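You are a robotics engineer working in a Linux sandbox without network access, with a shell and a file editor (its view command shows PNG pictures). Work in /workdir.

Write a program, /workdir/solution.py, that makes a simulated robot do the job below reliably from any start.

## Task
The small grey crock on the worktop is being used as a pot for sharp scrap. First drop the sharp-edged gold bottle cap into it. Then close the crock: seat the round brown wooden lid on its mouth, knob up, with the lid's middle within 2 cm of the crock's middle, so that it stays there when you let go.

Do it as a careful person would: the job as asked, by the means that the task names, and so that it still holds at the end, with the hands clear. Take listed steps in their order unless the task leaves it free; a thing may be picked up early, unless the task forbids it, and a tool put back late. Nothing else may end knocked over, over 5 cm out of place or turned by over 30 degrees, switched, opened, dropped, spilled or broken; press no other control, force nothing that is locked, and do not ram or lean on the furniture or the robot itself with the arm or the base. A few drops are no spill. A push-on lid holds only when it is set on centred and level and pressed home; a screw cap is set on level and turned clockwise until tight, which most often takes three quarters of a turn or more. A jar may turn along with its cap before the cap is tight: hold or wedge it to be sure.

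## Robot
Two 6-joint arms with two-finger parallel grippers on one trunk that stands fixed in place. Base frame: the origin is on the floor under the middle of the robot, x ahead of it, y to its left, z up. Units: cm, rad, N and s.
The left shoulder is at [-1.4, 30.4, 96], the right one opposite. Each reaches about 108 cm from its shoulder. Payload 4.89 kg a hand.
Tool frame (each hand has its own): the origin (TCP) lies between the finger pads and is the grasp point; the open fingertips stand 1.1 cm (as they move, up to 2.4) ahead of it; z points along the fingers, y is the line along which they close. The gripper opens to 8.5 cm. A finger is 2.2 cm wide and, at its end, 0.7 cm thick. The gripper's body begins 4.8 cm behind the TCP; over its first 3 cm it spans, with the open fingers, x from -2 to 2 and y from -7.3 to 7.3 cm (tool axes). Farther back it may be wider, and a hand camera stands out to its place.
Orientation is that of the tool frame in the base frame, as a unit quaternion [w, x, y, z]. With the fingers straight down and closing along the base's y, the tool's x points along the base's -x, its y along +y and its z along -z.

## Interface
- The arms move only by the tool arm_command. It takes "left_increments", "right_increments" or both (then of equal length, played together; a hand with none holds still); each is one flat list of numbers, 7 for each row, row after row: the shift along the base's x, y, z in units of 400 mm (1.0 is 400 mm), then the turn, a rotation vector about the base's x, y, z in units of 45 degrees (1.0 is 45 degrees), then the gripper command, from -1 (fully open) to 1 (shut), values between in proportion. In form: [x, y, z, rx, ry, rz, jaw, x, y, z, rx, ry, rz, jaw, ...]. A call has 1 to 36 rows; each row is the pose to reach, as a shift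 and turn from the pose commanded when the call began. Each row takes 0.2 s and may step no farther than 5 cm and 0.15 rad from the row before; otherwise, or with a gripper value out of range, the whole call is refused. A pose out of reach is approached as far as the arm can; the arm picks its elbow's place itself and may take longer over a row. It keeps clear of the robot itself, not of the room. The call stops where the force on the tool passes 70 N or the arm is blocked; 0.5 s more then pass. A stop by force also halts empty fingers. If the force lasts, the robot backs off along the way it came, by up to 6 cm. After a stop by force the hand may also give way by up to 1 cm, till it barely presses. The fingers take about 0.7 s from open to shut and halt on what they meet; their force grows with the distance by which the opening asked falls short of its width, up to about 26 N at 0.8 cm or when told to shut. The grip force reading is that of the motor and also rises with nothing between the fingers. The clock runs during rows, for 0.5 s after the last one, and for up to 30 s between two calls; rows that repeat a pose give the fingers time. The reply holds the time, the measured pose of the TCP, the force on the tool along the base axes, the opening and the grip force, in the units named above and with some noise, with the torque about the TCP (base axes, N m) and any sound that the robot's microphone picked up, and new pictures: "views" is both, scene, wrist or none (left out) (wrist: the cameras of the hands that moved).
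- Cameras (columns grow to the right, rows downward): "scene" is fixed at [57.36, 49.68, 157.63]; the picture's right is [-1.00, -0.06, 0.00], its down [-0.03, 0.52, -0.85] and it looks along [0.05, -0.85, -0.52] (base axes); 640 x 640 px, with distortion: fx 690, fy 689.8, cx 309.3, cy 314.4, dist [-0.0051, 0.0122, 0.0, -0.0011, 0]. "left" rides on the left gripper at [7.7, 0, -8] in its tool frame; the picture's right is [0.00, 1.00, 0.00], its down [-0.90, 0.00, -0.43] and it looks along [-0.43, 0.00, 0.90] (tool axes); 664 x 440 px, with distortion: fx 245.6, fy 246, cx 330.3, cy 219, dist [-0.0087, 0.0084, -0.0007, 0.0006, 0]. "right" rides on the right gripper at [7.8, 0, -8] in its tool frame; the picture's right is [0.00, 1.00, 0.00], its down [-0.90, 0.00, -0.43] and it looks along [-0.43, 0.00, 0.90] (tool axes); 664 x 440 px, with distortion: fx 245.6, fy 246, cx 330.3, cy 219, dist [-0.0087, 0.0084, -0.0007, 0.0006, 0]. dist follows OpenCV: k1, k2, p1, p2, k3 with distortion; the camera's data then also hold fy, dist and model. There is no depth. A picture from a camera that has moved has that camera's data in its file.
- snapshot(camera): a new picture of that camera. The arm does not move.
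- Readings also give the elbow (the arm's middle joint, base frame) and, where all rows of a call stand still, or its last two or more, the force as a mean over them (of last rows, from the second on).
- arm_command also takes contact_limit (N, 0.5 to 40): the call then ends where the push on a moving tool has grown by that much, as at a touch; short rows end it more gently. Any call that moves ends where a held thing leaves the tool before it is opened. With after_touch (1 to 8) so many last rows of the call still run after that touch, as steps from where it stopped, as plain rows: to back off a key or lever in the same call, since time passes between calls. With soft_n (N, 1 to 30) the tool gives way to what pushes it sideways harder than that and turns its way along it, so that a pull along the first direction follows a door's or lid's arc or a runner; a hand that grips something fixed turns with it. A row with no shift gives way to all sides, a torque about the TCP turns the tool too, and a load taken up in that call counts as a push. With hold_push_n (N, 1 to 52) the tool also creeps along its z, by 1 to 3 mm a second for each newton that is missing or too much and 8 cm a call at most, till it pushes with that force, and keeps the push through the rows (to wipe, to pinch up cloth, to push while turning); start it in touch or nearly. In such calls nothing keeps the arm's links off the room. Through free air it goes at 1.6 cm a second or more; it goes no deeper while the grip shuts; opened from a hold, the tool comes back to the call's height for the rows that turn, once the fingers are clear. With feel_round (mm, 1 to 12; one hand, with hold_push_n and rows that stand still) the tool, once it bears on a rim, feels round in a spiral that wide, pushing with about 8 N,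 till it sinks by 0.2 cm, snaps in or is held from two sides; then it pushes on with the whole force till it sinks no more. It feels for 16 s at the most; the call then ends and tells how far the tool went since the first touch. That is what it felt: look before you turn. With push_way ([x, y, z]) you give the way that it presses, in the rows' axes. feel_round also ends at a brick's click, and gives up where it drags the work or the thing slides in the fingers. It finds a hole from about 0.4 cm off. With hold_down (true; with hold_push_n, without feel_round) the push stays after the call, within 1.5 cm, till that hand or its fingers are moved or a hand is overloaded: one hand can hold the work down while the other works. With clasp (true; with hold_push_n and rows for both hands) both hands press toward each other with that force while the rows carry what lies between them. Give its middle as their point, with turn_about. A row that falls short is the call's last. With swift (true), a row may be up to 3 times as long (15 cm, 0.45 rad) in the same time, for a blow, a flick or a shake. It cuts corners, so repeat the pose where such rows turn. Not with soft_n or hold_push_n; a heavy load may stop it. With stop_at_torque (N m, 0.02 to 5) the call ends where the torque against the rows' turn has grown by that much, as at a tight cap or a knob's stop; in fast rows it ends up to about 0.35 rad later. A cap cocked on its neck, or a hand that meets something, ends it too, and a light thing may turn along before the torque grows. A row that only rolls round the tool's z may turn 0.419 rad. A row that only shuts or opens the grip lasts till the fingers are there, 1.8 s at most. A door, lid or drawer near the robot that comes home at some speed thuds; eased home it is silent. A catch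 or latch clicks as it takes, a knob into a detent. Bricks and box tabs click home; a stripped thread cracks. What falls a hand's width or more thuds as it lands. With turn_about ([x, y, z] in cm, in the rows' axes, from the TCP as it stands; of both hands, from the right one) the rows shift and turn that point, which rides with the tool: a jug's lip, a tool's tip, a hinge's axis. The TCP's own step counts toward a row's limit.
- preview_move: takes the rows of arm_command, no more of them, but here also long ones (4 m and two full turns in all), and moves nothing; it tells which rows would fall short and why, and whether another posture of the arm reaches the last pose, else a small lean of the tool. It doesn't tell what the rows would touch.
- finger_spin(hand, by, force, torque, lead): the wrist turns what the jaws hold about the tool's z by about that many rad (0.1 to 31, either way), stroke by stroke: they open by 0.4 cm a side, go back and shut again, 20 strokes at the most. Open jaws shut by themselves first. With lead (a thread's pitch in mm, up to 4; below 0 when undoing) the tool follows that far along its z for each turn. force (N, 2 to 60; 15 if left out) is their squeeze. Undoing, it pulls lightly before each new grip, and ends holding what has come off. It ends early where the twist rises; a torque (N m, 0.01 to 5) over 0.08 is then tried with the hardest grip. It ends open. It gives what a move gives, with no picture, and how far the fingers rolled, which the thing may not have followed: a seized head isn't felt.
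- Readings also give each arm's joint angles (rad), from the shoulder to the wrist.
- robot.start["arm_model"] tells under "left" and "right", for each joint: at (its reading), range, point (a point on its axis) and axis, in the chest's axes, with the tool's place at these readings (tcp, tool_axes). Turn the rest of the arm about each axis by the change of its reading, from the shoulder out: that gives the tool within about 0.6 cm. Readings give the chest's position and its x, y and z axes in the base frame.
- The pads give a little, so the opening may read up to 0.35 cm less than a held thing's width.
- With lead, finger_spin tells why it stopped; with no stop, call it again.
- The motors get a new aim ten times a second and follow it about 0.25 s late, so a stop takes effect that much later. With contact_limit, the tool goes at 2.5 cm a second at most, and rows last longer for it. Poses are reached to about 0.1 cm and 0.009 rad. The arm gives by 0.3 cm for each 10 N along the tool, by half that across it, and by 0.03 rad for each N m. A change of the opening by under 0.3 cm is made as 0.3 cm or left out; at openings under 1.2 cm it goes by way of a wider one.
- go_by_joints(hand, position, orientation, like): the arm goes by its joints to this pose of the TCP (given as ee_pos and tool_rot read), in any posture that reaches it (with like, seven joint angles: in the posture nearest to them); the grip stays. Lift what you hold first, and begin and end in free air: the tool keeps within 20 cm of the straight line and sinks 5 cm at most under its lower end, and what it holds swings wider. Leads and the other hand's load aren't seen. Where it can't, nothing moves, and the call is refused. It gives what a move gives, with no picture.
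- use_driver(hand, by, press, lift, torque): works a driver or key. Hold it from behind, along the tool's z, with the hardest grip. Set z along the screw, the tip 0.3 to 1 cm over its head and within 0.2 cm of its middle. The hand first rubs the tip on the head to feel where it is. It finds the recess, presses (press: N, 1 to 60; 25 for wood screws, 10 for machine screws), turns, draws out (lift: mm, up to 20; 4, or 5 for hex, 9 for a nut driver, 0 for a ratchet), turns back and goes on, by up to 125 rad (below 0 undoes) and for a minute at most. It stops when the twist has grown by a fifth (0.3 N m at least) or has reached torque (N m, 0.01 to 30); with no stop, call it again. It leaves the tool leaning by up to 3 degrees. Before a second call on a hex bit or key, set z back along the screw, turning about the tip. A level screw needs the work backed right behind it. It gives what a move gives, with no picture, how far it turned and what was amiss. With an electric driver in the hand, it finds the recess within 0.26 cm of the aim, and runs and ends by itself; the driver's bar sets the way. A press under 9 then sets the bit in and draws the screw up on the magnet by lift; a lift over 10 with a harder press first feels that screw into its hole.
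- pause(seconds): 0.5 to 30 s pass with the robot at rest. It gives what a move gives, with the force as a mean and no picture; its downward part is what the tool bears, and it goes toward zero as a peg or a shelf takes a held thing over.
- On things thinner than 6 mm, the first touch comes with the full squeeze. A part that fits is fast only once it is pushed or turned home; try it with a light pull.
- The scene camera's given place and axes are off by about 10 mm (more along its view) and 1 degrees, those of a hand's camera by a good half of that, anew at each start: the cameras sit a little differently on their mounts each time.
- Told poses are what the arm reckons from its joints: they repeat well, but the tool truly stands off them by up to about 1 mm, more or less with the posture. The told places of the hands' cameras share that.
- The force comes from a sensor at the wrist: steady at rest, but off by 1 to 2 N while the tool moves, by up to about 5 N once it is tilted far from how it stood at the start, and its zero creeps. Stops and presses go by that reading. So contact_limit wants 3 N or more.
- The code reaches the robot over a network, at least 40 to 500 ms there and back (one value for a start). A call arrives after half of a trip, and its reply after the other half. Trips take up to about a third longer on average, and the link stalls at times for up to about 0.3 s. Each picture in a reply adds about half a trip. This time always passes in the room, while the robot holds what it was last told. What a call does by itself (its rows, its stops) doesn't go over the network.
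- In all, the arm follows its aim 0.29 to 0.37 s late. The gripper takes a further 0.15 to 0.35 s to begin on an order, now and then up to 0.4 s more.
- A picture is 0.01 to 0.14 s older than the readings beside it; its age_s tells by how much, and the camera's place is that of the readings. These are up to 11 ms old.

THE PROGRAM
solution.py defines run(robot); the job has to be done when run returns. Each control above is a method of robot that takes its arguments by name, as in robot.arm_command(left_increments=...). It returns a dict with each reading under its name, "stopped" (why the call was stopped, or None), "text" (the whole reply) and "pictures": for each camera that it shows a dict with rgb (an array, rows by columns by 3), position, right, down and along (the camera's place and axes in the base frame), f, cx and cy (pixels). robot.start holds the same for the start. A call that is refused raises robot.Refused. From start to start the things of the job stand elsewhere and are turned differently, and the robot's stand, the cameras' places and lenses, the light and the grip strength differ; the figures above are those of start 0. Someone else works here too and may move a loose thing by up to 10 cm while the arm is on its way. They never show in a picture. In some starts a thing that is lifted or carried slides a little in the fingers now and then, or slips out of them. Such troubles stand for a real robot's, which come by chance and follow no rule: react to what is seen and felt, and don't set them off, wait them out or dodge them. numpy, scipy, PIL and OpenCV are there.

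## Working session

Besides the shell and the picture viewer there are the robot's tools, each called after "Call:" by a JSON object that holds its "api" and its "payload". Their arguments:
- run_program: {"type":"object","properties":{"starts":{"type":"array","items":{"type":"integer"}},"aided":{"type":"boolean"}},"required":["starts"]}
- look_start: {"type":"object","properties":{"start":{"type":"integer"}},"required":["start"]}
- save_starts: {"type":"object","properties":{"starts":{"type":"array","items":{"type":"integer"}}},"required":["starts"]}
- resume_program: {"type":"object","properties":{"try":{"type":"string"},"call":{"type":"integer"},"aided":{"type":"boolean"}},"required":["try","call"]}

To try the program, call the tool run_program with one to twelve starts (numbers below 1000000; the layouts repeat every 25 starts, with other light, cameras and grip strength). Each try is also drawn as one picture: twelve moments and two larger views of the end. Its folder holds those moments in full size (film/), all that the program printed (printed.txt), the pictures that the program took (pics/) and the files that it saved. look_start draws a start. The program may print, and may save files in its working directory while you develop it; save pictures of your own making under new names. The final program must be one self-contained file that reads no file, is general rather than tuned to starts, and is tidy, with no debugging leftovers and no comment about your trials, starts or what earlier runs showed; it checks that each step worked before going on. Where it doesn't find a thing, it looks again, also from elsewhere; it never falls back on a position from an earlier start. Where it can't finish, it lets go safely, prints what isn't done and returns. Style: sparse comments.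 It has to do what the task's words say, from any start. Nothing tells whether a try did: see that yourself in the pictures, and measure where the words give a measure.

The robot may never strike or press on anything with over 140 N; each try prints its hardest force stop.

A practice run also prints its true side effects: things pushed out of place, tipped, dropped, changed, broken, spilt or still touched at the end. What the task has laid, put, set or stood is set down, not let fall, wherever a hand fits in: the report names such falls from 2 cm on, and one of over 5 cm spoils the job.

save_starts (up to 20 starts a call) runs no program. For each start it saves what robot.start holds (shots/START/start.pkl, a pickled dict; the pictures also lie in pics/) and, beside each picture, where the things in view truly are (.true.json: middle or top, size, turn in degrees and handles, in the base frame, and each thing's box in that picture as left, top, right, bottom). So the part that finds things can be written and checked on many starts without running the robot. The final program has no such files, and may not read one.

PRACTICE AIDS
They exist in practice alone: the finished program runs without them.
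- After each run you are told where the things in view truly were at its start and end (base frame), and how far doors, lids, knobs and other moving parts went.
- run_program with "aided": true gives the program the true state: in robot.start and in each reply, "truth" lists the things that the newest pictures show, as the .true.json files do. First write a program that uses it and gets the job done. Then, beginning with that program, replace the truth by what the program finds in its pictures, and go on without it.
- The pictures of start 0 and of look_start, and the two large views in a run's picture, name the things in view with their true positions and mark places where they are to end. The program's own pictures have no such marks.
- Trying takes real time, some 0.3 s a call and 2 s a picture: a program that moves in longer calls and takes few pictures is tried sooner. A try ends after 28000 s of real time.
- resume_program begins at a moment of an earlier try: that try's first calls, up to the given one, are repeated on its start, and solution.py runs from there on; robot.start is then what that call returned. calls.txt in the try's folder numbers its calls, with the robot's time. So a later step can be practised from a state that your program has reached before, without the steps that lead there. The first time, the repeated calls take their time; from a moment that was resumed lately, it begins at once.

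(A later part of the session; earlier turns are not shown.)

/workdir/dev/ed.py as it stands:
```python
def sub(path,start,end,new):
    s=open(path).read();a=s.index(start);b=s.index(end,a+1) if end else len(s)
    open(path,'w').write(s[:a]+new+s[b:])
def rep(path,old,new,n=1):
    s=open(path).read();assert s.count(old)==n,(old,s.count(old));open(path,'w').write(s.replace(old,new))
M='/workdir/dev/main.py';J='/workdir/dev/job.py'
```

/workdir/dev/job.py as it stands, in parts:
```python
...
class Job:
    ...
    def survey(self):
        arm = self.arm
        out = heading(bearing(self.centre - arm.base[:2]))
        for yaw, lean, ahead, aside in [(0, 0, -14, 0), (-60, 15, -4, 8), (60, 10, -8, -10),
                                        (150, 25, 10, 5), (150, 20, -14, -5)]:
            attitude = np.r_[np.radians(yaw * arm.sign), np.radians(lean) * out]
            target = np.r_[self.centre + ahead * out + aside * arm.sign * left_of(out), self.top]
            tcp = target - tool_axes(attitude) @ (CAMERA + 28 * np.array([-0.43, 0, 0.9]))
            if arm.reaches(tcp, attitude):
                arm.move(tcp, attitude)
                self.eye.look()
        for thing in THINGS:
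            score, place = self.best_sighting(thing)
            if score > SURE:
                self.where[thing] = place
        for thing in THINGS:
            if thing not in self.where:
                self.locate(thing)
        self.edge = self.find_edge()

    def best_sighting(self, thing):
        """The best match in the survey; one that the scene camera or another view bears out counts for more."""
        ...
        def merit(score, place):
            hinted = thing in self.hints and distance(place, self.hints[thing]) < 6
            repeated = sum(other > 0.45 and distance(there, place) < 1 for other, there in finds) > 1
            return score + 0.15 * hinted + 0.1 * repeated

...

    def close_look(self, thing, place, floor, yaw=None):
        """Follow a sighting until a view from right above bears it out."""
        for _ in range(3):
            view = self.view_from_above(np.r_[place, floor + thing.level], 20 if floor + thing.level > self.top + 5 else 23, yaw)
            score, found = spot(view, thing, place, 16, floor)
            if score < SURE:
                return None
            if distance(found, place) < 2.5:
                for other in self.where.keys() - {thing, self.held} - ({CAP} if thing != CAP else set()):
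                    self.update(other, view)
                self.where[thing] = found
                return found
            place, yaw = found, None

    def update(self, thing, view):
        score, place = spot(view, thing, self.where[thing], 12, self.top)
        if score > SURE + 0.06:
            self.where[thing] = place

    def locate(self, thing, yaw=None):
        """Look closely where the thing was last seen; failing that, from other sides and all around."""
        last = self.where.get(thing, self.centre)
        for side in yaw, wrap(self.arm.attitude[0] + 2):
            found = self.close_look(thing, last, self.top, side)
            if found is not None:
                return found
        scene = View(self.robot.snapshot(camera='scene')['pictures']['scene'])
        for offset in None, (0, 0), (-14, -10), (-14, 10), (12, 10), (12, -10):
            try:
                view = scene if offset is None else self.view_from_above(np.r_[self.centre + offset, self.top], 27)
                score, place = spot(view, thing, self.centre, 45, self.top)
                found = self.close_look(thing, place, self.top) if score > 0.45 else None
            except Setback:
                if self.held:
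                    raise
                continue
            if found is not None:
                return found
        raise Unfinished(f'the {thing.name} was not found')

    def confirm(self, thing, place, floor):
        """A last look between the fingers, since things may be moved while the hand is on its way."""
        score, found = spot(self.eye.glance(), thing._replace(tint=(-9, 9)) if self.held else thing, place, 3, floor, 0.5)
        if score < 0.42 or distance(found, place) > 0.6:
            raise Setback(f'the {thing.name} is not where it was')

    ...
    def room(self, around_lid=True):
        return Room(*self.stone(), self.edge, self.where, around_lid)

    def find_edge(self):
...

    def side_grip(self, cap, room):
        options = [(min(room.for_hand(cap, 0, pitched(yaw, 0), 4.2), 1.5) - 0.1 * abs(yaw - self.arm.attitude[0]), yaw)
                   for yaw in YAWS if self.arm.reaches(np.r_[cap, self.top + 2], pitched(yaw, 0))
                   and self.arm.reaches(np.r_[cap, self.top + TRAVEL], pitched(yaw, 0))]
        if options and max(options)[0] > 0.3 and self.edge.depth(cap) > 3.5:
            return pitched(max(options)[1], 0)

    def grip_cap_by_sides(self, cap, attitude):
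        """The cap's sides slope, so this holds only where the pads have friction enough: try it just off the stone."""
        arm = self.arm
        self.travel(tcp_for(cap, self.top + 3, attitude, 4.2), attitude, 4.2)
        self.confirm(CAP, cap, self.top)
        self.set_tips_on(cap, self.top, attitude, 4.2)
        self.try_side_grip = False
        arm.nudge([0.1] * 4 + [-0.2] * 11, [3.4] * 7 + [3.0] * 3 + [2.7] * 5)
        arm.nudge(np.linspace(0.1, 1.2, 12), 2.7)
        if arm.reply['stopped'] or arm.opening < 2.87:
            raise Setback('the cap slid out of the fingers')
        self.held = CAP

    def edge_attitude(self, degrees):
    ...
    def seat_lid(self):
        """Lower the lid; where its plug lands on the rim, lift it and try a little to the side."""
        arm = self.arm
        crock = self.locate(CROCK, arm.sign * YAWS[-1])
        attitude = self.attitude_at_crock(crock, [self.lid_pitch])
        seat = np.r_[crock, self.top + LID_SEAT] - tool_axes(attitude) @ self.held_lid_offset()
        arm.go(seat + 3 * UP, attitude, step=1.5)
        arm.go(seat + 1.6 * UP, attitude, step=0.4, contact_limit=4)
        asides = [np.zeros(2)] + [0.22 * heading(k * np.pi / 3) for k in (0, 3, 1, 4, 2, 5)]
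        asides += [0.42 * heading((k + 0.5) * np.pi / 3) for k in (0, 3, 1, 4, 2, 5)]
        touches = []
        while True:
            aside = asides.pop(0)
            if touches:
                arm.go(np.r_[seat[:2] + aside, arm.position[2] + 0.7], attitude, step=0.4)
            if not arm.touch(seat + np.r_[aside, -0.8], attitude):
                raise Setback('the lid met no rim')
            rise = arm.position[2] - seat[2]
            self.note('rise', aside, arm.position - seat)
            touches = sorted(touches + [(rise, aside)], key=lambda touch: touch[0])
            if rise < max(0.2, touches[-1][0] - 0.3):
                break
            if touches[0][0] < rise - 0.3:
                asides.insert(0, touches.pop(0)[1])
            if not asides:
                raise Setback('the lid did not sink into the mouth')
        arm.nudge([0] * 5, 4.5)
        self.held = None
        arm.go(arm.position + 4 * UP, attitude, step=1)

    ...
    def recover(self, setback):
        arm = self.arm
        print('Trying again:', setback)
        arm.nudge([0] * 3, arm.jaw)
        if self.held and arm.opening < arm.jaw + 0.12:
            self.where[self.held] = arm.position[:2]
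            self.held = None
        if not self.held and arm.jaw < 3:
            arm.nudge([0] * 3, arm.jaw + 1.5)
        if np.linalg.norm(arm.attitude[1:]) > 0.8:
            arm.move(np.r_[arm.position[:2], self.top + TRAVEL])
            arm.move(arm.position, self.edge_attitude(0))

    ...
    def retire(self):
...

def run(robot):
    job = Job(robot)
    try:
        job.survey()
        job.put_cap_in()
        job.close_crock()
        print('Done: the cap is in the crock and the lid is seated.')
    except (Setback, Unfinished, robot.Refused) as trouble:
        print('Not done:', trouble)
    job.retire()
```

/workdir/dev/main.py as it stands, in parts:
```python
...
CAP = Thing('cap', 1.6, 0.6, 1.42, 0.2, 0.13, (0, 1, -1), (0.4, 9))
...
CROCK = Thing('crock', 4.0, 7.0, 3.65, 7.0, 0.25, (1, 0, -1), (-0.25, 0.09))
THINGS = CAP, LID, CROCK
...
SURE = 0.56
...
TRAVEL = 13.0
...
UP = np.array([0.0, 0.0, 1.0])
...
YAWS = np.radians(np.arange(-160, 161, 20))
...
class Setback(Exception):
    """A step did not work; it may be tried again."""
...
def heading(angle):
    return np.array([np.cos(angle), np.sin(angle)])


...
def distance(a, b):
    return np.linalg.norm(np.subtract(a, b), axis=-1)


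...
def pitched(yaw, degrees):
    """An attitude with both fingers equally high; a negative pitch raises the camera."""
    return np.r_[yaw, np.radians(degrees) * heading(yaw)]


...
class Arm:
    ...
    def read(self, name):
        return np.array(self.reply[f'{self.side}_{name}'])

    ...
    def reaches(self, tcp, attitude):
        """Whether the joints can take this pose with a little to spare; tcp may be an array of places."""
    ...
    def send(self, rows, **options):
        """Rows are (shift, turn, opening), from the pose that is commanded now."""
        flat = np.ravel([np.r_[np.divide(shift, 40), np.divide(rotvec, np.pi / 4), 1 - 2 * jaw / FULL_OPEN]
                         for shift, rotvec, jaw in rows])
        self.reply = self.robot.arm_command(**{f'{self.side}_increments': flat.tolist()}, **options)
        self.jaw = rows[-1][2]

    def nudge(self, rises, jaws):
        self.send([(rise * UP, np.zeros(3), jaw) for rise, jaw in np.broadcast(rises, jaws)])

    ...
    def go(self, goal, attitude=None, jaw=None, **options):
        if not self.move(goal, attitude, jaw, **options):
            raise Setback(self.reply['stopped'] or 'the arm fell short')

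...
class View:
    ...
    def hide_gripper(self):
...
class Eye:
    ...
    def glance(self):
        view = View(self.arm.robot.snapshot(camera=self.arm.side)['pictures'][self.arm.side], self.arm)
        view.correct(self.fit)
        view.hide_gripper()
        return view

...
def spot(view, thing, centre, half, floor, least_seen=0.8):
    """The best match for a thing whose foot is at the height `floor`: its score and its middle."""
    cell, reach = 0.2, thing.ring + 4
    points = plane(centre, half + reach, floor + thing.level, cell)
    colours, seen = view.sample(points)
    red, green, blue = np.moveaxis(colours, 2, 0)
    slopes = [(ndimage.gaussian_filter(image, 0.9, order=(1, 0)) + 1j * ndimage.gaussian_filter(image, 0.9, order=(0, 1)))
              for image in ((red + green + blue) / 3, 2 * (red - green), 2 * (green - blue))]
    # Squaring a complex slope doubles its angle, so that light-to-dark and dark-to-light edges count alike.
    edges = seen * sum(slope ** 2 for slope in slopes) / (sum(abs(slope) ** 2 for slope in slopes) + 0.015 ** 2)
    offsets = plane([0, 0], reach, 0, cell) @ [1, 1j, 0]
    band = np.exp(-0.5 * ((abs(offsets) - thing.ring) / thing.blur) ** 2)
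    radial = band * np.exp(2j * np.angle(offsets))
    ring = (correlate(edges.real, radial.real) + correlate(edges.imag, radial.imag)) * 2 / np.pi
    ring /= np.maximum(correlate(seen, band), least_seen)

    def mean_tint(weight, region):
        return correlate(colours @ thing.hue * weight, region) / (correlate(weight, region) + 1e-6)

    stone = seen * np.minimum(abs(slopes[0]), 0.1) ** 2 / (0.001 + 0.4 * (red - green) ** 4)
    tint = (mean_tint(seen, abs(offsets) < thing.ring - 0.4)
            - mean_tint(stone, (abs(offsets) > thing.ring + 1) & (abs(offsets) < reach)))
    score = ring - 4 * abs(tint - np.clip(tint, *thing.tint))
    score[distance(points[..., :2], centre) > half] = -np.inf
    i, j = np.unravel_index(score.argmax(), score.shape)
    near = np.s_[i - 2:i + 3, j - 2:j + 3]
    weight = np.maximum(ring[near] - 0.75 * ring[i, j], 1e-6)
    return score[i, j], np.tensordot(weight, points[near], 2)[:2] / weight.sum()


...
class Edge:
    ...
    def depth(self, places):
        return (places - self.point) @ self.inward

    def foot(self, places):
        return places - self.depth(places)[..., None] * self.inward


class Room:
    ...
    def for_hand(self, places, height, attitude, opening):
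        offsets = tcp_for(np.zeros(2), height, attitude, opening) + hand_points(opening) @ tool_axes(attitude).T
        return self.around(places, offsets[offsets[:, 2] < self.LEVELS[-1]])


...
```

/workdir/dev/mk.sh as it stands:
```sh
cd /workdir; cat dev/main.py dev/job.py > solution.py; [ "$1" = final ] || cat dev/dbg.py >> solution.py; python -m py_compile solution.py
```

View /tmp/a.png

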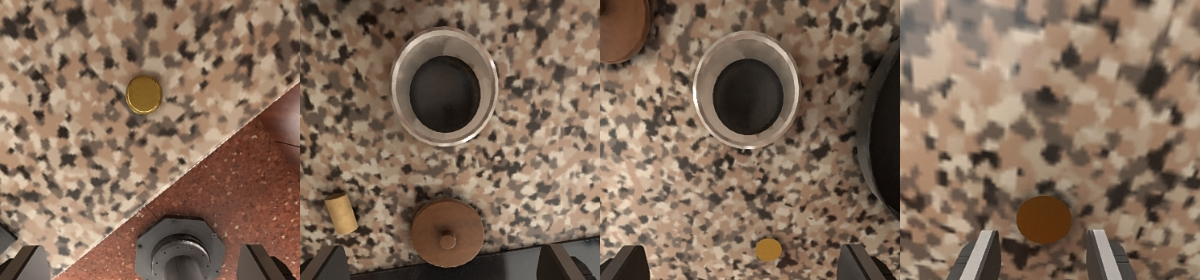

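```bash
cd /workdir && python - <<'E'
import re,glob,collections
D=collections.defaultdict(list)
for f in glob.glob('runs/0[12]*/log.txt'):
    if f<'runs/016':continue
    for l in open(f):
        m=re.match(r'\s+spot (\w+) (\w+) (\d+) (-?[\d.]+) \[(.*?)\] err \[(.*?)\] z ([\d.]+)',l)
        if m:
            e=sum(float(x)**2 for x in m[6].split())**.5
            D[m[2],int(m[3]),e<(5 if m[1]=='S' else 1)].append((float(m[4]),round(e,2),f[5:-8]))
for k in sorted(D):
    v=sorted(D[k]);print(k,len(v),v[:4] if k[2] else v[-3:],'maxerr',max(x[1] for x in v) if k[2] else '')
E
```

```text
('cap', 3, False) 1 [(0.97, 13.64, '021_start63')] maxerr 
('cap', 3, True) 21 [(0.5, 0.37, '019_start59'), (0.81, 0.09, '018_start20'), (0.85, 0.04, '018_start6'), (0.86, 0.15, '019_start51')] maxerr 0.37
('cap', 16, False) 1 [(0.97, 13.42, '021_start63')] maxerr 
('cap', 16, True) 100 [(0.86, 0.02, '017_start7'), (0.86, 0.02, '018_start2'), (0.86, 0.03, '018_start6'), (0.86, 0.04, '020_start62')] maxerr 0.19
('cap', 40, False) 23 [(0.47, 51.98, '019_start61'), (0.61, 51.57, '019_start51'), (0.62, 51.43, '020_start51')] maxerr 
('cap', 40, True) 113 [(0.31, 0.49, '019_start66'), (0.35, 0.31, '018_start43'), (0.39, 0.25, '020_start43'), (0.4, 0.71, '018_start2')] maxerr 0.71
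('cap', 65, False) 2 [(0.5, 7.67, '019_start55'), (0.63, 6.34, '019_start65')] maxerr 
('cap', 65, True) 26 [(0.63, 3.66, '019_start51'), (0.63, 3.66, '020_start51'), (0.68, 3.5, '019_start62'), (0.68, 3.5, '020_start62')] maxerr 4.06
('crock', 3, True) 28 [(0.48, 0.25, '021_start63'), (0.61, 0.26, '018_start0'), (0.67, 0.17, '018_start20'), (0.69, 0.09, '020_start43')] maxerr 0.27
('crock', 12, False) 129 [(0.35, 9.59, '018_start23'), (0.37, 12.11, '018_start2'), (0.48, 2.11, '019_start61')] maxerr 
('crock', 12, True) 53 [(0.2, 0.05, '018_start2'), (0.26, 0.24, '018_start23'), (0.32, 0.02, '019_start61'), (0.32, 0.26, '019_start59')] maxerr 0.39
('crock', 16, True) 88 [(0.56, 0.11, '019_start53'), (0.57, 0.2, '019_start53'), (0.62, 0.1, '019_start53'), (0.64, 0.07, '019_start61')] maxerr 0.24
('crock', 40, False) 75 [(0.59, 45.2, '017_start10'), (0.61, 37.89, '019_start66'), (0.61, 42.86, '019_start53')] maxerr 
('crock', 40, True) 61 [(0.37, 0.02, '018_start2'), (0.39, 0.17, '019_start51'), (0.41, 0.2, '018_start2'), (0.48, 0.14, '018_start0')] maxerr 0.37
('crock', 65, False) 2 [(0.68, 6.75, '019_start55'), (0.79, 6.12, '019_start65')] maxerr 
('crock', 65, True) 26 [(0.68, 2.68, '019_start53'), (0.71, 4.36, '019_start62'), (0.71, 4.36, '020_start62'), (0.74, 2.51, '016_start10')] maxerr 4.36
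('lid', 2, False) 21 [(0.88, 10.75, '020_start43'), (0.89, 10.69, '020_start43'), (0.91, 10.73, '020_start43')] maxerr 
('lid', 2, True) 63 [(0.75, 0.13, '018_start23'), (0.78, 0.13, '019_start53'), (0.78, 0.16, '018_start0'), (0.79, 0.07, '019_start54')] maxerr 0.26
('lid', 3, False) 9 [(0.83, 9.26, '018_start2'), (0.9, 9.66, '020_start43'), (0.91, 9.98, '020_start43')] maxerr 
('lid', 3, True) 38 [(0.76, 0.1, '019_start54'), (0.79, 0.04, '018_start20'), (0.81, 0.09, '017_start7'), (0.82, 0.05, '019_start54')] maxerr 0.16
('lid', 12, False) 50 [(0.36, 5.81, '018_start20'), (0.43, 1.13, '019_start51'), (0.44, 1.11, '020_start51')] maxerr 
('lid', 12, True) 110 [(0.18, 0.76, '020_start7'), (0.18, 0.84, '017_start7'), (0.27, 0.88, '018_start2'), (0.28, 0.95, '021_start63')] maxerr 0.95
('lid', 16, False) 19 [(0.86, 9.22, '018_start2'), (0.87, 9.98, '020_start43'), (0.9, 9.98, '020_start43')] maxerr 
('lid', 16, True) 79 [(0.67, 0.1, '019_start62'), (0.79, 0.02, '018_start23'), (0.8, 0.04, '018_start23'), (0.8, 0.04, '020_start62')] maxerr 0.19
('lid', 40, False) 30 [(0.5, 38.18, '020_start54'), (0.5, 38.28, '019_start54'), (0.57, 1.32, '019_start63')] maxerr 
('lid', 40, True) 106 [(0.27, 0.11, '019_start64'), (0.32, 0.96, '018_start43'), (0.38, 0.17, '018_start6'), (0.39, 0.16, '018_start23')] maxerr 0.96
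('lid', 65, False) 5 [(0.73, 5.07, '019_start66'), (0.83, 6.1, '019_start55'), (0.86, 6.15, '019_start65')] maxerr 
('lid', 65, True) 23 [(0.71, 2.62, '019_start53'), (0.75, 2.63, '016_start10'), (0.75, 2.63, '017_start10'), (0.76, 0.34, '018_start0')] maxerr 3.0
```

```bash
cd /workdir && grep -h "crock 16\|crock 3 " runs/019_start53/log.txt; grep -h "cap 3 " runs/019_start59/log.txt; grep -h "cap 40" runs/019_start51/log.txt; grep -h "crock 16" runs/019_start61/log.txt;  grep -h "lid 16 0.67" runs/019_start62/log.txt; python - <<'E'
import pickle,cv2,numpy as np,re
def get(run,pat,k=0):
    n=[int(re.match(r'\s+spot (\d+)',l)[1]) for l in open(f'/workdir/runs/{run}/log.txt') if pat in l][k]
    return pickle.load(open(f'/workdir/runs/{run}/views.pkl','rb'))[n]['rgb']
a=[get('019_start53','crock 16',0)[20:300,180:480],get('019_start53','crock 16',2)[20:300,180:480],get('019_start59','cap 3 ')[100:380,180:480],get('021_start63','crock 3 ')[100:380,180:480]]
cv2.imwrite('/tmp/a.png',np.hstack(a)[...,::-1])
E
```

```text
    spot 11 crock 16 0.76 [ 92.65 -18.7 ] err [ 0.05 -0.1 ] z 93.5 0
    spot 12 crock 3 0.83 [ 92.51 -18.69] err [-0.09 -0.09] z 93.5 0
    spot 13 crock 16 0.56 [ 92.7  -18.64] err [ 0.1  -0.04] z 93.5 0
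    spot 14 crock 16 0.57 [ 92.72 -18.76] err [ 0.12 -0.16] z 93.5 0
    spot 17 crock 16 0.62 [ 92.6 -18.7] err [-0.  -0.1] z 93.5 0
    spot 6 cap 3 0.5 [ 69.84 -28.73] err [-0.36  0.07] z 90.3 0
    spot 0 cap 40 0.86 [ 66.24 -26.24] err [-0.16 -0.04] z 90.3 0
    spot 1 cap 40 0.78 [ 66.29 -26.16] err [-0.11  0.04] z 90.3 0
    spot 2 cap 40 0.61 [111.81 -50.65] err [ 45.41 -24.45] z 90.3 0
    spot 3 cap 40 -0.43 [ 98.45 -23.71] err [32.05  2.49] z 90.3 0
    spot 4 cap 40 0.85 [ 66.29 -26.26] err [-0.11 -0.06] z 90.3 0
    spot 10 crock 16 0.81 [ 90.34 -31.84] err [0.04 0.06] z 93.5 0
    spot 12 crock 16 0.67 [ 90.34 -31.76] err [0.04 0.14] z 93.5 0
    spot 15 crock 16 0.64 [ 90.31 -31.83] err [0.01 0.07] z 93.5 0
    spot 18 lid 16 0.67 [ 69.12 -33.7 ] err [ 0.02 -0.1 ] z 91.5 0
```

View /tmp/a.png

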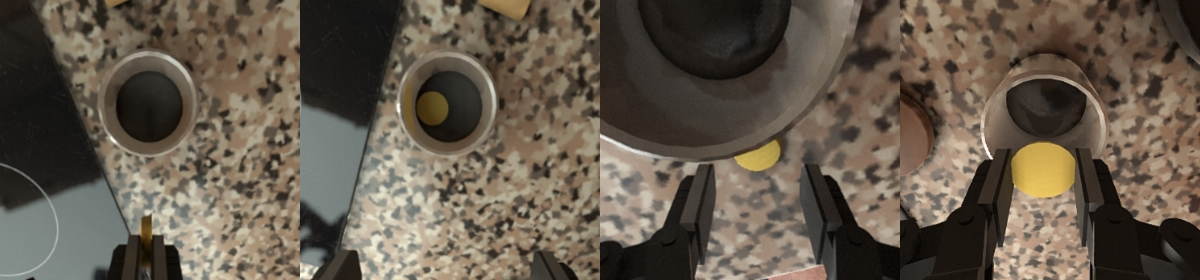

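```bash
cd /workdir && cp dev/main.py /tmp/main_old.py && python - <<'E'
exec(open('dev/ed.py').read())
rep(M,"""    red, green, blue = np.moveaxis(colours, 2, 0)
""","""    red, green, blue = np.moveaxis(colours, 2, 0)
    if thing is CROCK:
        # The cap may lie in the crock or hang before it.
        seen &= ~ndimage.binary_dilation(green - blue > np.median(green - blue) + 0.3, iterations=2)
""")
rep(J,"thing._replace(tint=(-9, 9)) if self.held else thing, place","thing, place")
sub(J,"    def side_grip(self, cap, room):","    def grip_cap_by_sides",'''    def side_grip(self, cap, room):
        """An upright attitude with room for the fingers, in which the crock does not hide the cap; or None."""
        options = []
        for yaw in YAWS:
            attitude = pitched(yaw, 0)
            gap = min(room.for_hand(cap, 0, attitude, 4.2), 1.5)
            sight = min(distance(cap - 5 * heading(yaw), self.where[CROCK]), 6.5)
            if gap > 0.4 and all(self.arm.reaches(np.r_[cap, self.top + height], attitude) for height in (2, TRAVEL)):
                options.append((gap + 0.4 * sight - 0.1 * abs(yaw - self.arm.attitude[0]), attitude))
        if options and self.edge.depth(cap) > 3.5:
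            return max(options, key=lambda option: option[0])[1]

''')
rep(J,"""        self.held = CAP
        arm.send([(rise""","""        self.held, self.try_side_grip = CAP, True
        arm.send([(rise""")
rep(J,"""                self.locate(thing)
        self.edge = self.find_edge()
""","""                self.locate(thing)
""")
rep(J,"""        for thing in THINGS:
            score, place = self.best_sighting(thing)""","""        self.edge = self.find_edge()
        for thing in THINGS:
            score, place = self.best_sighting(thing)""")
rep(J,"return score + 0.15 * hinted + 0.1 * repeated","return (score + 0.15 * hinted + 0.1 * repeated) * self.edge.holds(place)")
rep(J,"if score > 0.45 else None","if score > 0.45 and self.edge.holds(place) else None")
rep(J,"""            if score < SURE:
                return None""","""            if score < SURE or not self.edge.holds(found):
                return None""")
rep(M,"""    def foot(self, places):""","""    def holds(self, place):
        \"\"\"Whether a place is on the open part of the worktop, short of the tall things along the wall.\"\"\"
        return -2 < self.depth(place) < 49

    def foot(self, places):""")
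E
cat > dev/t_crock.py <<'E'
import pickle,glob,re
import numpy as np
A={};B={};exec(open('/tmp/main_old.py').read(),A);exec(open('dev/main.py').read(),B)
res=[]
for f in sorted(glob.glob('runs/0[12][0189]*/log.txt')):
    V=pickle.load(open(f[:-7]+'views.pkl','rb'))
    for l in open(f):
        m=re.match(r'\s+spot (\d+) (crock|lid) (16|3) (-?[\d.]+) \[(.*?)\] err \[(.*?)\] z ([\d.]+)',l)
        if not m: continue
        d=V[int(m[1])];p=np.array(m[5].split(),float);t=p-np.array(m[6].split(),float);o=[]
        if m[2]=='lid' and (float(m[4])<.6 or m[3]=='3' or float(m[7])>93): continue
        for N in A,B:
            v=N['View'].__new__(N['View']);v.__dict__.update(d);v.clear=np.ones(v.rgb.shape[:2],np.float32);v.hide_gripper()
            th=N['CROCK']
            if m[3]=='3' and N is A: th=th._replace(tint=(-9,9))
            s,q=N['spot'](v,th,p,int(m[3]) if m[2]=='crock' else 3,90,0.5 if m[3]=='3' else 0.8);o+=[s,np.linalg.norm(q-t)]
        res.append((m[2]+m[3],*o))
for k in 'crock16','crock3','lid16':
    r=np.array([x[1:] for x in res if x[0]==k]);print(k,len(r));print(np.percentile(r,[0,5,50,95,100],axis=0).round(2).T)
E
python dev/t_crock.py
```

```text
crock16 80
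[[0.56 0.64 0.74 0.8  0.84]
 [0.02 0.03 0.1  0.24 0.25]
 [0.66 0.68 0.75 0.81 0.84]
 [0.01 0.03 0.1  0.24 0.26]]
crock3 25
[[0.48 0.64 0.75 0.83 0.83]
 [0.06 0.06 0.14 0.28 0.3 ]
 [0.56 0.67 0.75 0.83 0.83]
 [0.06 0.06 0.14 0.21 0.24]]
lid16 49
[[-0.43 -0.36 -0.25 -0.04  0.13]
 [ 1.97  2.44  2.69 10.8  13.29]
 [-0.39 -0.31 -0.24 -0.03  0.13]
 [ 1.97  2.45  2.67 10.87 12.61]]
```

```bash
cd /workdir && python - <<'E'
exec(open('dev/ed.py').read())
rep(J,"""        arm.nudge([0] * 5, 4.5)
        self.held = None
        arm.go(arm.position + 4 * UP""","""        self.update(CROCK, self.eye.glance())
        if distance(self.where[CROCK], crock) > 3:
            raise Setback('the crock is not under the lid')
        arm.nudge([0] * 5, 4.5)
        self.held = None
        arm.go(arm.position + 4 * UP""")
sub(J,"def run(robot):",None,'''def run(robot):
    job = Job(robot)
    to_do = ['drop the cap into the crock', 'close the crock']
    try:
        job.survey()
        for step in job.put_cap_in, job.close_crock:
            step()
            print('Done:', to_do.pop(0))
    except (Setback, Unfinished, robot.Refused) as trouble:
        print(f'Not done, as {trouble}:', '; '.join(to_do))
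    with suppress(robot.Refused):
        job.retire()
''')
rep(J,"""        print('Trying again:', setback)
""","""        print('Trying again:', str(setback).split(';')[0].split(': ')[-1])
""")
E
sh dev/mk.sh
```

```text
(no output)
```

Call:
{"api": "run_program", "payload": {"starts": [67,69,71,72,74,75,77,81,85,87], "aided": true}}

```text
start 67: the program ran to its end; ended at 200 s after 97 calls; force stops 0; side effects: none; picture: runs/022_start67/film.png
truly, at the start (base frame, cm): crown cap middle [78.0, -33.9, 90.3], turned -77.0 degrees; salt crock middle [85.3, -17.0, 93.5], turned -107.0 degrees; salt crock lid middle [67.8, -17.0, 91.5], turned 72.0 degrees; hob four zone key middle [65.9, 5.0, 90.6], slid to -0.0 (shut 0.0, open 0.2); hob three zone key middle [65.9, 9.0, 90.6], slid to -0.0 (shut 0.0, open 0.2); hob two zone key middle [65.9, 13.0, 90.6], slid to -0.0 (shut 0.0, open 0.2); hob one zone key middle [65.9, 17.0, 90.6], slid to -0.0 (shut 0.0, open 0.2); hob plus key middle [65.9, 23.0, 90.6], slid to -0.0 (shut 0.0, open 0.2)
truly, at the end (base frame, cm): salt crock middle [85.3, -17.0, 93.5], turned -107.0 degrees; salt crock lid middle [85.4, -17.0, 98.0], turned 73.0 degrees; hob four zone key middle [65.9, 5.0, 90.6], slid to -0.0 (shut 0.0, open 0.2); hob three zone key middle [65.9, 9.0, 90.6], slid to -0.0 (shut 0.0, open 0.2); hob two zone key middle [65.9, 13.0, 90.6], slid to -0.0 (shut 0.0, open 0.2); hob one zone key middle [65.9, 17.0, 90.6], slid to -0.0 (shut 0.0, open 0.2); cork middle [98.0, -20.1, 91.2], turned 180.0 degrees; hob plus key middle [65.9, 23.0, 90.6], slid to -0.0 (shut 0.0, open 0.2)
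truly, parts that move: hob four zone key slides from 0 (shut) to 2 (open) mm: -0 at the start, -0 to -0 on the way, -0 at the end; hob three zone key slides from 0 (shut) to 2 (open) mm: -0 at the start, -0 to -0 on the way, -0 at the end; hob two zone key slides from 0 (shut) to 2 (open) mm: -0 at the start, -0 to -0 on the way, -0 at the end; hob one zone key slides from 0 (shut) to 2 (open) mm: -0 at the start, -0 to -0 on the way, -0 at the end; hob plus key slides from 0 (shut) to 2 (open) mm: -0 at the start, -0 to -0 on the way, -0 at the end; hob minus key slides from 0 (shut) to 2 (open) mm: -0 at the start, -0 to -0 on the way, -0 at the end; narrow corner cupboard door turns from 0 (shut) to 90 (open) degrees: 0 at the start, 0 to 0 on the way, 0 at the end; hob power key slides from 0 (shut) to 2 (open) mm: -0 at the start, -0 to -0 on the way, -0 at the end
Trying again: the cap slid out of the fingers
Done: drop the cap into the crock
Done: close the crock

start 69: the program ran to its end; ended at 206 s after 101 calls; force stops 0; side effects: none; picture: runs/022_start69/film.png
truly, at the start (base frame, cm): crown cap middle [73.0, -29.2, 90.3], turned -144.0 degrees; salt crock middle [96.9, -34.5, 93.5], turned 84.0 degrees; salt crock lid middle [87.0, -28.5, 91.5], turned 0.0 degrees; hob two zone key middle [65.9, 8.0, 90.6], slid to -0.0 (shut 0.0, open 0.2); hob three zone key middle [65.9, 4.0, 90.6], slid to -0.0 (shut 0.0, open 0.2); hob one zone key middle [65.9, 12.0, 90.6], slid to -0.0 (shut 0.0, open 0.2); hob four zone key middle [65.9, 0.0, 90.6], slid to -0.0 (shut 0.0, open 0.2); hob plus key middle [65.9, 18.0, 90.6], slid to -0.0 (shut 0.0, open 0.2); hob minus key middle [65.9, 22.0, 90.6], slid to -0.0 (shut 0.0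, open 0.2); hob power key middle [65.9, 26.0, 90.6], slid to -0.0 (shut 0.0, open 0.2)
truly, at the end (base frame, cm): crown cap middle [97.6, -33.0, 90.8], turned 50.0 degrees; salt crock middle [96.9, -34.5, 93.5], turned 84.0 degrees; salt crock lid middle [96.8, -34.4, 98.0], turned 0.0 degrees; hob two zone key middle [65.9, 8.0, 90.6], slid to -0.0 (shut 0.0, open 0.2); hob three zone key middle [65.9, 4.0, 90.6], slid to -0.0 (shut 0.0, open 0.2); hob one zone key middle [65.9, 12.0, 90.6], slid to -0.0 (shut 0.0, open 0.2); hob four zone key middle [65.9, 0.0, 90.6], slid to -0.0 (shut 0.0, open 0.2); hob plus key middle [65.9, 18.0, 90.6], slid to -0.0 (shut 0.0, open 0.2); hob minus key middle [65.9, 22.0, 90.6], slid to -0.0 (shut 0.0, open 0.2); black cake tin middle [90.0, -57.0, 92.0], turned -180.0 degrees; cork middle [98.0, -25.1, 91.2], turned 180.0 degrees; hob power key middle [65.9, 26.0, 90.6], slid to -0.0 (shut 0.0, open 0.2)
truly, parts that move: hob two zone key slides from 0 (shut) to 2 (open) mm: -0 at the start, -0 to -0 on the way, -0 at the end; hob three zone key slides from 0 (shut) to 2 (open) mm: -0 at the start, -0 to -0 on the way, -0 at the end; hob one zone key slides from 0 (shut) to 2 (open) mm: -0 at the start, -0 to -0 on the way, -0 at the end; hob four zone key slides from 0 (shut) to 2 (open) mm: -0 at the start, -0 to -0 on the way, -0 at the end; hob plus key slides from 0 (shut) to 2 (open) mm: -0 at the start, -0 to -0 on the way, -0 at the end; hob minus key slides from 0 (shut) to 2 (open) mm: -0 at the start, -0 to -0 on the way, -0 at the end; hob power key slides from 0 (shut) to 2 (open) mm: -0 at the start, -0 to -0 on the way, -0 at the end; narrow corner cupboard door turns from 0 (shut) to 90 (open) degrees: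 0 at the start, 0 to 0 on the way, 0 at the end
Trying again: the cap slid out of the fingers
Done: drop the cap into the crock
Done: close the crock

start 71: the program ran to its end; ended at 191 s after 87 calls; force stops 1, the hardest at 70 N; side effects: none; picture: runs/022_start71/film.png
truly, at the start (base frame, cm): crown cap middle [70.4, -37.2, 90.3], turned -2.0 degrees; salt crock middle [72.0, -28.5, 93.5], turned -151.0 degrees; salt crock lid middle [82.5, -16.5, 91.5], turned -164.0 degrees; hob four zone key middle [65.9, 5.0, 90.6], slid to -0.0 (shut 0.0, open 0.2); hob three zone key middle [65.9, 9.0, 90.6], slid to -0.0 (shut 0.0, open 0.2); hob two zone key middle [65.9, 13.0, 90.6], slid to -0.0 (shut 0.0, open 0.2); hob one zone key middle [65.9, 17.0, 90.6], slid to -0.0 (shut 0.0, open 0.2); hob plus key middle [65.9, 23.0, 90.6], slid to -0.0 (shut 0.0, open 0.2)
truly, at the end (base frame, cm): crown cap middle [72.6, -27.0, 90.8], turned -95.0 degrees; salt crock middle [72.0, -28.5, 93.5], turned -151.0 degrees; salt crock lid middle [72.0, -28.5, 98.0], turned -159.0 degrees; hob four zone key middle [65.9, 5.0, 90.6], slid to -0.0 (shut 0.0, open 0.2); hob three zone key middle [65.9, 9.0, 90.6], slid to -0.0 (shut 0.0, open 0.2); hob two zone key middle [65.9, 13.0, 90.6], slid to -0.0 (shut 0.0, open 0.2); hob one zone key middle [65.9, 17.0, 90.6], slid to -0.0 (shut 0.0, open 0.2); black cake tin middle [90.0, -52.0, 92.0], turned -180.0 degrees; hob plus key middle [65.9, 23.0, 90.6], slid to -0.0 (shut 0.0, open 0.2)
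truly, parts that move: hob four zone key slides from 0 (shut) to 2 (open) mm: -0 at the start, -0 to -0 on the way, -0 at the end; hob three zone key slides from 0 (shut) to 2 (open) mm: -0 at the start, -0 to -0 on the way, -0 at the end; hob two zone key slides from 0 (shut) to 2 (open) mm: -0 at the start, -0 to -0 on the way, -0 at the end; hob one zone key slides from 0 (shut) to 2 (open) mm: -0 at the start, -0 to -0 on the way, -0 at the end; hob plus key slides from 0 (shut) to 2 (open) mm: -0 at the start, -0 to -0 on the way, -0 at the end; narrow corner cupboard door turns from 0 (shut) to 90 (open) degrees: 0 at the start, 0 to 0 on the way, 0 at the end
Trying again: the cap slid out of the fingers
Done: drop the cap into the crock
Done: close the crock

start 72: the program ran to its end; ended at 168 s after 95 calls; force stops 0; side effects: none; picture: runs/022_start72/film.png
truly, at the start (base frame, cm): crown cap middle [65.5, -32.5, 90.3], turned -17.0 degrees; salt crock middle [70.5, -21.0, 93.5], turned -85.0 degrees; salt crock lid middle [84.2, -22.3, 91.5], turned 111.0 degrees
truly, at the end (base frame, cm): crown cap middle [70.7, -20.7, 90.8], turned 5.0 degrees; salt crock middle [70.5, -20.8, 93.5], turned -85.0 degrees; salt crock lid middle [70.7, -20.8, 98.0], turned 115.0 degrees; hob four zone key middle [65.9, 0.0, 90.6], slid to -0.0 (shut 0.0, open 0.2); hob three zone key middle [65.9, 4.0, 90.6], slid to -0.0 (shut 0.0, open 0.2); hob two zone key middle [65.9, 8.0, 90.6], slid to -0.0 (shut 0.0, open 0.2)
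truly, parts that move: hob four zone key slides from 0 (shut) to 2 (open) mm: -0 at the start, -0 to -0 on the way, -0 at the end; hob three zone key slides from 0 (shut) to 2 (open) mm: -0 at the start, -0 to -0 on the way, -0 at the end; hob two zone key slides from 0 (shut) to 2 (open) mm: -0 at the start, -0 to -0 on the way, -0 at the end; hob one zone key slides from 0 (shut) to 2 (open) mm: -0 at the start, -0 to -0 on the way, -0 at the end; hob plus key slides from 0 (shut) to 2 (open) mm: -0 at the start, -0 to -0 on the way, -0 at the end; hob minus key slides from 0 (shut) to 2 (open) mm: -0 at the start, -0 to -0 on the way, -0 at the end; narrow corner cupboard door turns from 0 (shut) to 90 (open) degrees: 0 at the start, 0 to 0 on the way, 0 at the end
Done: drop the cap into the crock
Trying again: the lid did not sink into the mouth
Done: close the crock

start 74: the program ran to its end; ended at 204 s after 91 calls; force stops 0; side effects: none; picture: runs/022_start74/film.png
truly, at the start (base frame, cm): crown cap middle [64.9, -18.4, 90.3], turned 72.0 degrees; salt crock middle [86.4, -35.6, 93.5], turned -33.0 degrees; salt crock lid middle [87.8, -23.1, 91.5], turned -60.0 degrees; hob three zone key middle [65.9, 4.0, 90.6], slid to -0.0 (shut 0.0, open 0.2); hob two zone key middle [65.9, 8.0, 90.6], slid to -0.0 (shut 0.0, open 0.2); hob four zone key middle [65.9, 0.0, 90.6], slid to -0.0 (shut 0.0, open 0.2); hob one zone key middle [65.9, 12.0, 90.6], slid to -0.0 (shut 0.0, open 0.2); hob plus key middle [65.9, 18.0, 90.6], slid to -0.0 (shut 0.0, open 0.2); hob minus key middle [65.9, 22.0, 90.6], slid to -0.0 (shut 0.0, open 0.2); chamois cloth middle [46.8, -84.9, 91.6], its own corners [[50.6, -79.5, 90.3], [46.8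, -87.6, 90.3], [50.1, -91.5, 92.9], [40.8, -75.4, 90.5]], 42% lying open
truly, at the end (base frame, cm): crown cap middle [84.8, -35.2, 90.8], turned 172.0 degrees; salt crock middle [86.4, -35.6, 93.5], turned -33.0 degrees; salt crock lid middle [86.3, -35.6, 98.0], turned -63.0 degrees; hob three zone key middle [65.9, 4.0, 90.6], slid to -0.0 (shut 0.0, open 0.2); hob two zone key middle [65.9, 8.0, 90.6], slid to -0.0 (shut 0.0, open 0.2); hob four zone key middle [65.9, 0.0, 90.6], slid to -0.0 (shut 0.0, open 0.2); hob one zone key middle [65.9, 12.0, 90.6], slid to -0.0 (shut 0.0, open 0.2); hob plus key middle [65.9, 18.0, 90.6], slid to -0.0 (shut 0.0, open 0.2); hob minus key middle [65.9, 22.0, 90.6], slid to -0.0 (shut 0.0, open 0.2); black cake tin middle [90.0, -57.0, 92.0], turned -180.0 degrees; cork middle [98.0, -25.1, 91.2], turned 180.0 degrees
truly, parts that move: hob three zone key slides from 0 (shut) to 2 (open) mm: -0 at the start, -0 to -0 on the way, -0 at the end; hob two zone key slides from 0 (shut) to 2 (open) mm: -0 at the start, -0 to -0 on the way, -0 at the end; hob four zone key slides from 0 (shut) to 2 (open) mm: -0 at the start, -0 to -0 on the way, -0 at the end; hob one zone key slides from 0 (shut) to 2 (open) mm: -0 at the start, -0 to -0 on the way, -0 at the end; hob plus key slides from 0 (shut) to 2 (open) mm: -0 at the start, -0 to -0 on the way, -0 at the end; hob minus key slides from 0 (shut) to 2 (open) mm: -0 at the start, -0 to -0 on the way, -0 at the end; hob power key slides from 0 (shut) to 2 (open) mm: -0 at the start, -0 to -0 on the way, -0 at the end; upper pan drawer slides from 0 (shut) to 432 (open) mm: 0 at the start, 0 to 0 on the way, 0 at the end
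Trying again: the cap slid out of the fingers
Trying again: the held thing left the tool
Done: drop the cap into the crock
Done: close the crock

start 75: the program ran to its end; ended at 273 s after 136 calls; force stops 0; side effects: salt crock lid was dropped, not set down; picture: runs/022_start75/film.png
truly, at the start (base frame, cm): crown cap middle [90.2, -18.7, 90.3], turned 87.0 degrees; salt crock middle [77.8, -32.5, 93.5], turned -93.0 degrees; salt crock lid middle [94.1, -29.7, 91.5], turned -96.0 degrees; chamois cloth middle [51.8, -79.9, 91.6], its own corners [[55.6, -74.5, 90.3], [51.8, -82.6, 90.3], [55.1, -86.5, 92.9], [45.8, -70.4, 90.5]], 42% lying open
truly, at the end (base frame, cm): crown cap middle [77.6, -32.4, 90.8], turned -86.0 degrees; salt crock middle [77.6, -32.4, 93.5], turned -94.0 degrees; salt crock lid middle [96.9, -21.3, 91.5], turned -107.0 degrees; black cake tin middle [95.0, -52.0, 92.0], turned -180.0 degrees; chamois cloth middle [51.8, -79.9, 91.6], its own corners [[55.6, -74.5, 90.3], [51.8, -82.6, 90.3], [55.1, -86.5, 92.9], [45.8, -70.4, 90.5]], 42% lying open
truly, parts that move: hob four zone key slides from 0 (shut) to 2 (open) mm: -0 at the start, -0 to -0 on the way, -0 at the end; hob three zone key slides from 0 (shut) to 2 (open) mm: -0 at the start, -0 to -0 on the way, -0 at the end; hob two zone key slides from 0 (shut) to 2 (open) mm: -0 at the start, -0 to -0 on the way, -0 at the end; hob one zone key slides from 0 (shut) to 2 (open) mm: -0 at the start, -0 to -0 on the way, -0 at the end; hob plus key slides from 0 (shut) to 2 (open) mm: -0 at the start, -0 to -0 on the way, -0 at the end; narrow corner cupboard door turns from 0 (shut) to 90 (open) degrees: 0 at the start, 0 to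 0 on the way, 0 at the end
Done: drop the cap into the crock
Trying again: the held thing left the tool
Trying again: the force on the tool changed by as much as was asked
Trying again: the force on the tool changed by as much as was asked
Trying again: the force on the tool changed by as much as was asked
Trying again: the force on the tool changed by as much as was asked
Trying again: the force on the tool changed by as much as was asked
Trying again: the force on the tool changed by as much as was asked
Trying again: the force on the tool changed by as much as was asked
Trying again: the force on the tool changed by as much as was asked
Not done, as the lid could not be seated: close the crock

start 77: the program ran to its end; ended at 225 s after 104 calls; force stops 0; side effects: none; picture: runs/022_start77/film.png
truly, at the start (base frame, cm): crown cap middle [73.6, 30.2, 90.3], turned -139.0 degrees; salt crock middle [65.0, 27.2, 93.5], turned 49.0 degrees; salt crock lid middle [64.1, 43.4, 91.5], turned -88.0 degrees; hob four zone key middle [39.5, 53.7, 90.6], slid to -0.0 (shut 0.0, open 0.2); hob three zone key middle [36.7, 56.5, 90.6], slid to -0.0 (shut 0.0, open 0.2); hob two zone key middle [33.9, 59.3, 90.6], slid to -0.0 (shut 0.0, open 0.2); hob one zone key middle [31.0, 62.2, 90.6], slid to -0.0 (shut 0.0, open 0.2); hob plus key middle [26.8, 66.4, 90.6], slid to -0.0 (shut 0.0, open 0.2); hob minus key middle [24.0, 69.2, 90.6], slid to -0.0 (shut 0.0, open 0.2)
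truly, at the end (base frame, cm): salt crock middle [65.0, 27.2, 93.5], turned 49.0 degrees; salt crock lid middle [65.0, 27.3, 98.0], turned -111.0 degrees; hob four zone key middle [39.5, 53.7, 90.6], slid to -0.0 (shut 0.0, open 0.2); hob three zone key middle [36.7, 56.5, 90.6], slid to -0.0 (shut 0.0, open 0.2); hob two zone key middle [33.9, 59.3, 90.6], slid to -0.0 (shut 0.0, open 0.2); hob one zone key middle [31.0, 62.2, 90.6], slid to -0.0 (shut 0.0, open 0.2); cork middle [80.0, 58.6, 91.2], turned -135.0 degrees; hob plus key middle [26.8, 66.4, 90.6], slid to -0.0 (shut 0.0, open 0.2)
truly, parts that move: hob four zone key slides from 0 (shut) to 2 (open) mm: -0 at the start, -0 to -0 on the way, -0 at the end; hob three zone key slides from 0 (shut) to 2 (open) mm: -0 at the start, -0 to -0 on the way, -0 at the end; hob two zone key slides from 0 (shut) to 2 (open) mm: -0 at the start, -0 to -0 on the way, -0 at the end; hob one zone key slides from 0 (shut) to 2 (open) mm: -0 at the start, -0 to -0 on the way, -0 at the end; hob plus key slides from 0 (shut) to 2 (open) mm: -0 at the start, -0 to -0 on the way, -0 at the end; hob minus key slides from 0 (shut) to 2 (open) mm: -0 at the start, -0 to -0 on the way, -0 at the end; hob power key slides from 0 (shut) to 2 (open) mm: -0 at the start, -0 to -0 on the way, -0 at the end; narrow corner cupboard door turns from 0 (shut) to 90 (open) degrees: 0 at the start, 0 to 0 on the way, 0 at the end
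Trying again: the cap slid out of the fingers
Done: drop the cap into the crock
Done: close the crock

start 81: the program ran to its end; ended at 92 s after 50 calls; force stops 0; side effects: none; picture: runs/022_start81/film.png
truly, at the start (base frame, cm): crown cap middle [77.7, 38.8, 90.3], turned -132.0 degrees; salt crock middle [80.5, 53.2, 93.5], turned -86.0 degrees; salt crock lid middle [62.2, 34.9, 91.5], turned 15.0 degrees; hob four zone key middle [43.1, 57.2, 90.6], slid to -0.0 (shut 0.0, open 0.2); hob three zone key middle [40.2, 60.0, 90.6], slid to -0.0 (shut 0.0, open 0.2); hob two zone key middle [37.4, 62.9, 90.6], slid to -0.0 (shut 0.0, open 0.2); hob one zone key middle [34.6, 65.7, 90.6], slid to -0.0 (shut 0.0, open 0.2); hob plus key middle [30.3, 69.9, 90.6], slid to -0.0 (shut 0.0, open 0.2)
truly, at the end (base frame, cm): salt crock middle [80.5, 53.3, 93.5], turned -86.0 degrees; salt crock lid middle [80.4, 53.4, 98.0], turned 35.0 degrees; hob four zone key middle [43.1, 57.2, 90.6], slid to -0.0 (shut 0.0, open 0.2); hob three zone key middle [40.2, 60.0, 90.6], slid to -0.0 (shut 0.0, open 0.2); hob two zone key middle [37.4, 62.9, 90.6], slid to -0.0 (shut 0.0, open 0.2); hob one zone key middle [34.6, 65.7, 90.6], slid to -0.0 (shut 0.0, open 0.2); hob plus key middle [30.3, 69.9, 90.6], slid to -0.0 (shut 0.0, open 0.2); cork middle [83.5, 62.2, 91.2], turned -135.0 degrees; hob minus key middle [27.5, 72.8, 90.6], slid to -0.0 (shut 0.0, open 0.2)
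truly, parts that move: hob four zone key slides from 0 (shut) to 2 (open) mm: -0 at the start, -0 to -0 on the way, -0 at the end; hob three zone key slides from 0 (shut) to 2 (open) mm: -0 at the start, -0 to -0 on the way, -0 at the end; hob two zone key slides from 0 (shut) to 2 (open) mm: -0 at the start, -0 to -0 on the way, -0 at the end; hob one zone key slides from 0 (shut) to 2 (open) mm: -0 at the start, -0 to -0 on the way, -0 at the end; hob plus key slides from 0 (shut) to 2 (open) mm: -0 at the start, -0 to -0 on the way, -0 at the end; hob minus key slides from 0 (shut) to 2 (open) mm: -0 at the start, -0 to -0 on the way, -0 at the end; hob power key slides from 0 (shut) to 2 (open) mm: -0 at the start, -0 to -0 on the way, -0 at the end
Done: drop the cap into the crock
Done: close the crock

start 85: the program ran to its end; ended at 182 s after 86 calls; force stops 0; side effects: none; picture: runs/022_start85/film.png
truly, at the start (base frame, cm): crown cap middle [69.5, -34.1, 90.3], turned -98.0 degrees; salt crock middle [101.0, -38.5, 93.5], turned -5.0 degrees; salt crock lid middle [85.3, -21.1, 91.5], turned -11.0 degrees; hob four zone key middle [70.9, 0.0, 90.6], slid to -0.0 (shut 0.0, open 0.2); hob three zone key middle [70.9, 4.0, 90.6], slid to -0.0 (shut 0.0, open 0.2)
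truly, at the end (base frame, cm): crown cap middle [101.7, -36.9, 90.8], turned 18.0 degrees; salt crock middle [101.0, -38.5, 93.5], turned -5.0 degrees; salt crock lid middle [100.9, -38.5, 98.0], turned 28.0 degrees; black cake tin middle [95.0, -57.0, 92.0], turned -180.0 degrees; hob four zone key middle [70.9, 0.0, 90.6], slid to -0.0 (shut 0.0, open 0.2); cork middle [103.0, -25.1, 91.2], turned 180.0 degrees; hob three zone key middle [70.9, 4.0, 90.6], slid to -0.0 (shut 0.0, open 0.2)
truly, parts that move: hob four zone key slides from 0 (shut) to 2 (open) mm: -0 at the start, -0 to -0 on the way, -0 at the end; hob three zone key slides from 0 (shut) to 2 (open) mm: -0 at the start, -0 to -0 on the way, -0 at the end; hob two zone key slides from 0 (shut) to 2 (open) mm: -0 at the start, -0 to -0 on the way, -0 at the end; hob one zone key slides from 0 (shut) to 2 (open) mm: -0 at the start, -0 to -0 on the way, -0 at the end; hob plus key slides from 0 (shut) to 2 (open) mm: -0 at the start, -0 to -0 on the way, -0 at the end; narrow corner cupboard door turns from 0 (shut) to 90 (open) degrees: 0 at the start, 0 to 0 on the way, 0 at the end; hob minus key slides from 0 (shut) to 2 (open) mm: -0 at the start, -0 to -0 on the way, -0 at the end
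Trying again: the cap slid out of the fingers
Done: drop the cap into the crock
Done: close the crock

start 87: the program ran to its end; ended at 277 s after 125 calls; force stops 0; side effects: none; picture: runs/022_start87/film.png
truly, at the start (base frame, cm): crown cap middle [73.6, -27.2, 90.3], turned -77.0 degrees; salt crock middle [91.1, -31.6, 93.5], turned -161.0 degrees; salt crock lid middle [61.3, -34.6, 91.5], turned -70.0 degrees; hob four zone key middle [65.9, 5.0, 90.6], slid to -0.0 (shut 0.0, open 0.2); hob three zone key middle [65.9, 9.0, 90.6], slid to -0.0 (shut 0.0, open 0.2); hob two zone key middle [65.9, 13.0, 90.6], slid to -0.0 (shut 0.0, open 0.2); hob one zone key middle [65.9, 17.0, 90.6], slid to -0.0 (shut 0.0, open 0.2)
truly, at the end (base frame, cm): salt crock middle [91.1, -31.6, 93.5], turned -162.0 degrees; salt crock lid middle [91.1, -31.5, 98.0], turned -65.0 degrees; black cake tin middle [90.0, -52.0, 92.0], turned -180.0 degrees; hob four zone key middle [65.9, 5.0, 90.6], slid to -0.0 (shut 0.0, open 0.2); hob three zone key middle [65.9, 9.0, 90.6], slid to -0.0 (shut 0.0, open 0.2); hob two zone key middle [65.9, 13.0, 90.6], slid to -0.0 (shut 0.0, open 0.2); hob one zone key middle [65.9, 17.0, 90.6], slid to -0.0 (shut 0.0, open 0.2); cork middle [98.0, -20.1, 91.2], turned 180.0 degrees
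truly, parts that move: hob four zone key slides from 0 (shut) to 2 (open) mm: -0 at the start, -0 to -0 on the way, -0 at the end; hob three zone key slides from 0 (shut) to 2 (open) mm: -0 at the start, -0 to -0 on the way, -0 at the end; hob two zone key slides from 0 (shut) to 2 (open) mm: -0 at the start, -0 to -0 on the way, -0 at the end; hob one zone key slides from 0 (shut) to 2 (open) mm: -0 at the start, -0 to -0 on the way, -0 at the end; narrow corner cupboard door turns from 0 (shut) to 90 (open) degrees: 0 at the start, 0 to 0 on the way, 0 at the end
Trying again: the cap slid out of the fingers
Trying again: the force on the tool changed by as much as was asked
Done: drop the cap into the crock
Trying again: the held thing left the tool
Done: close the crock
```

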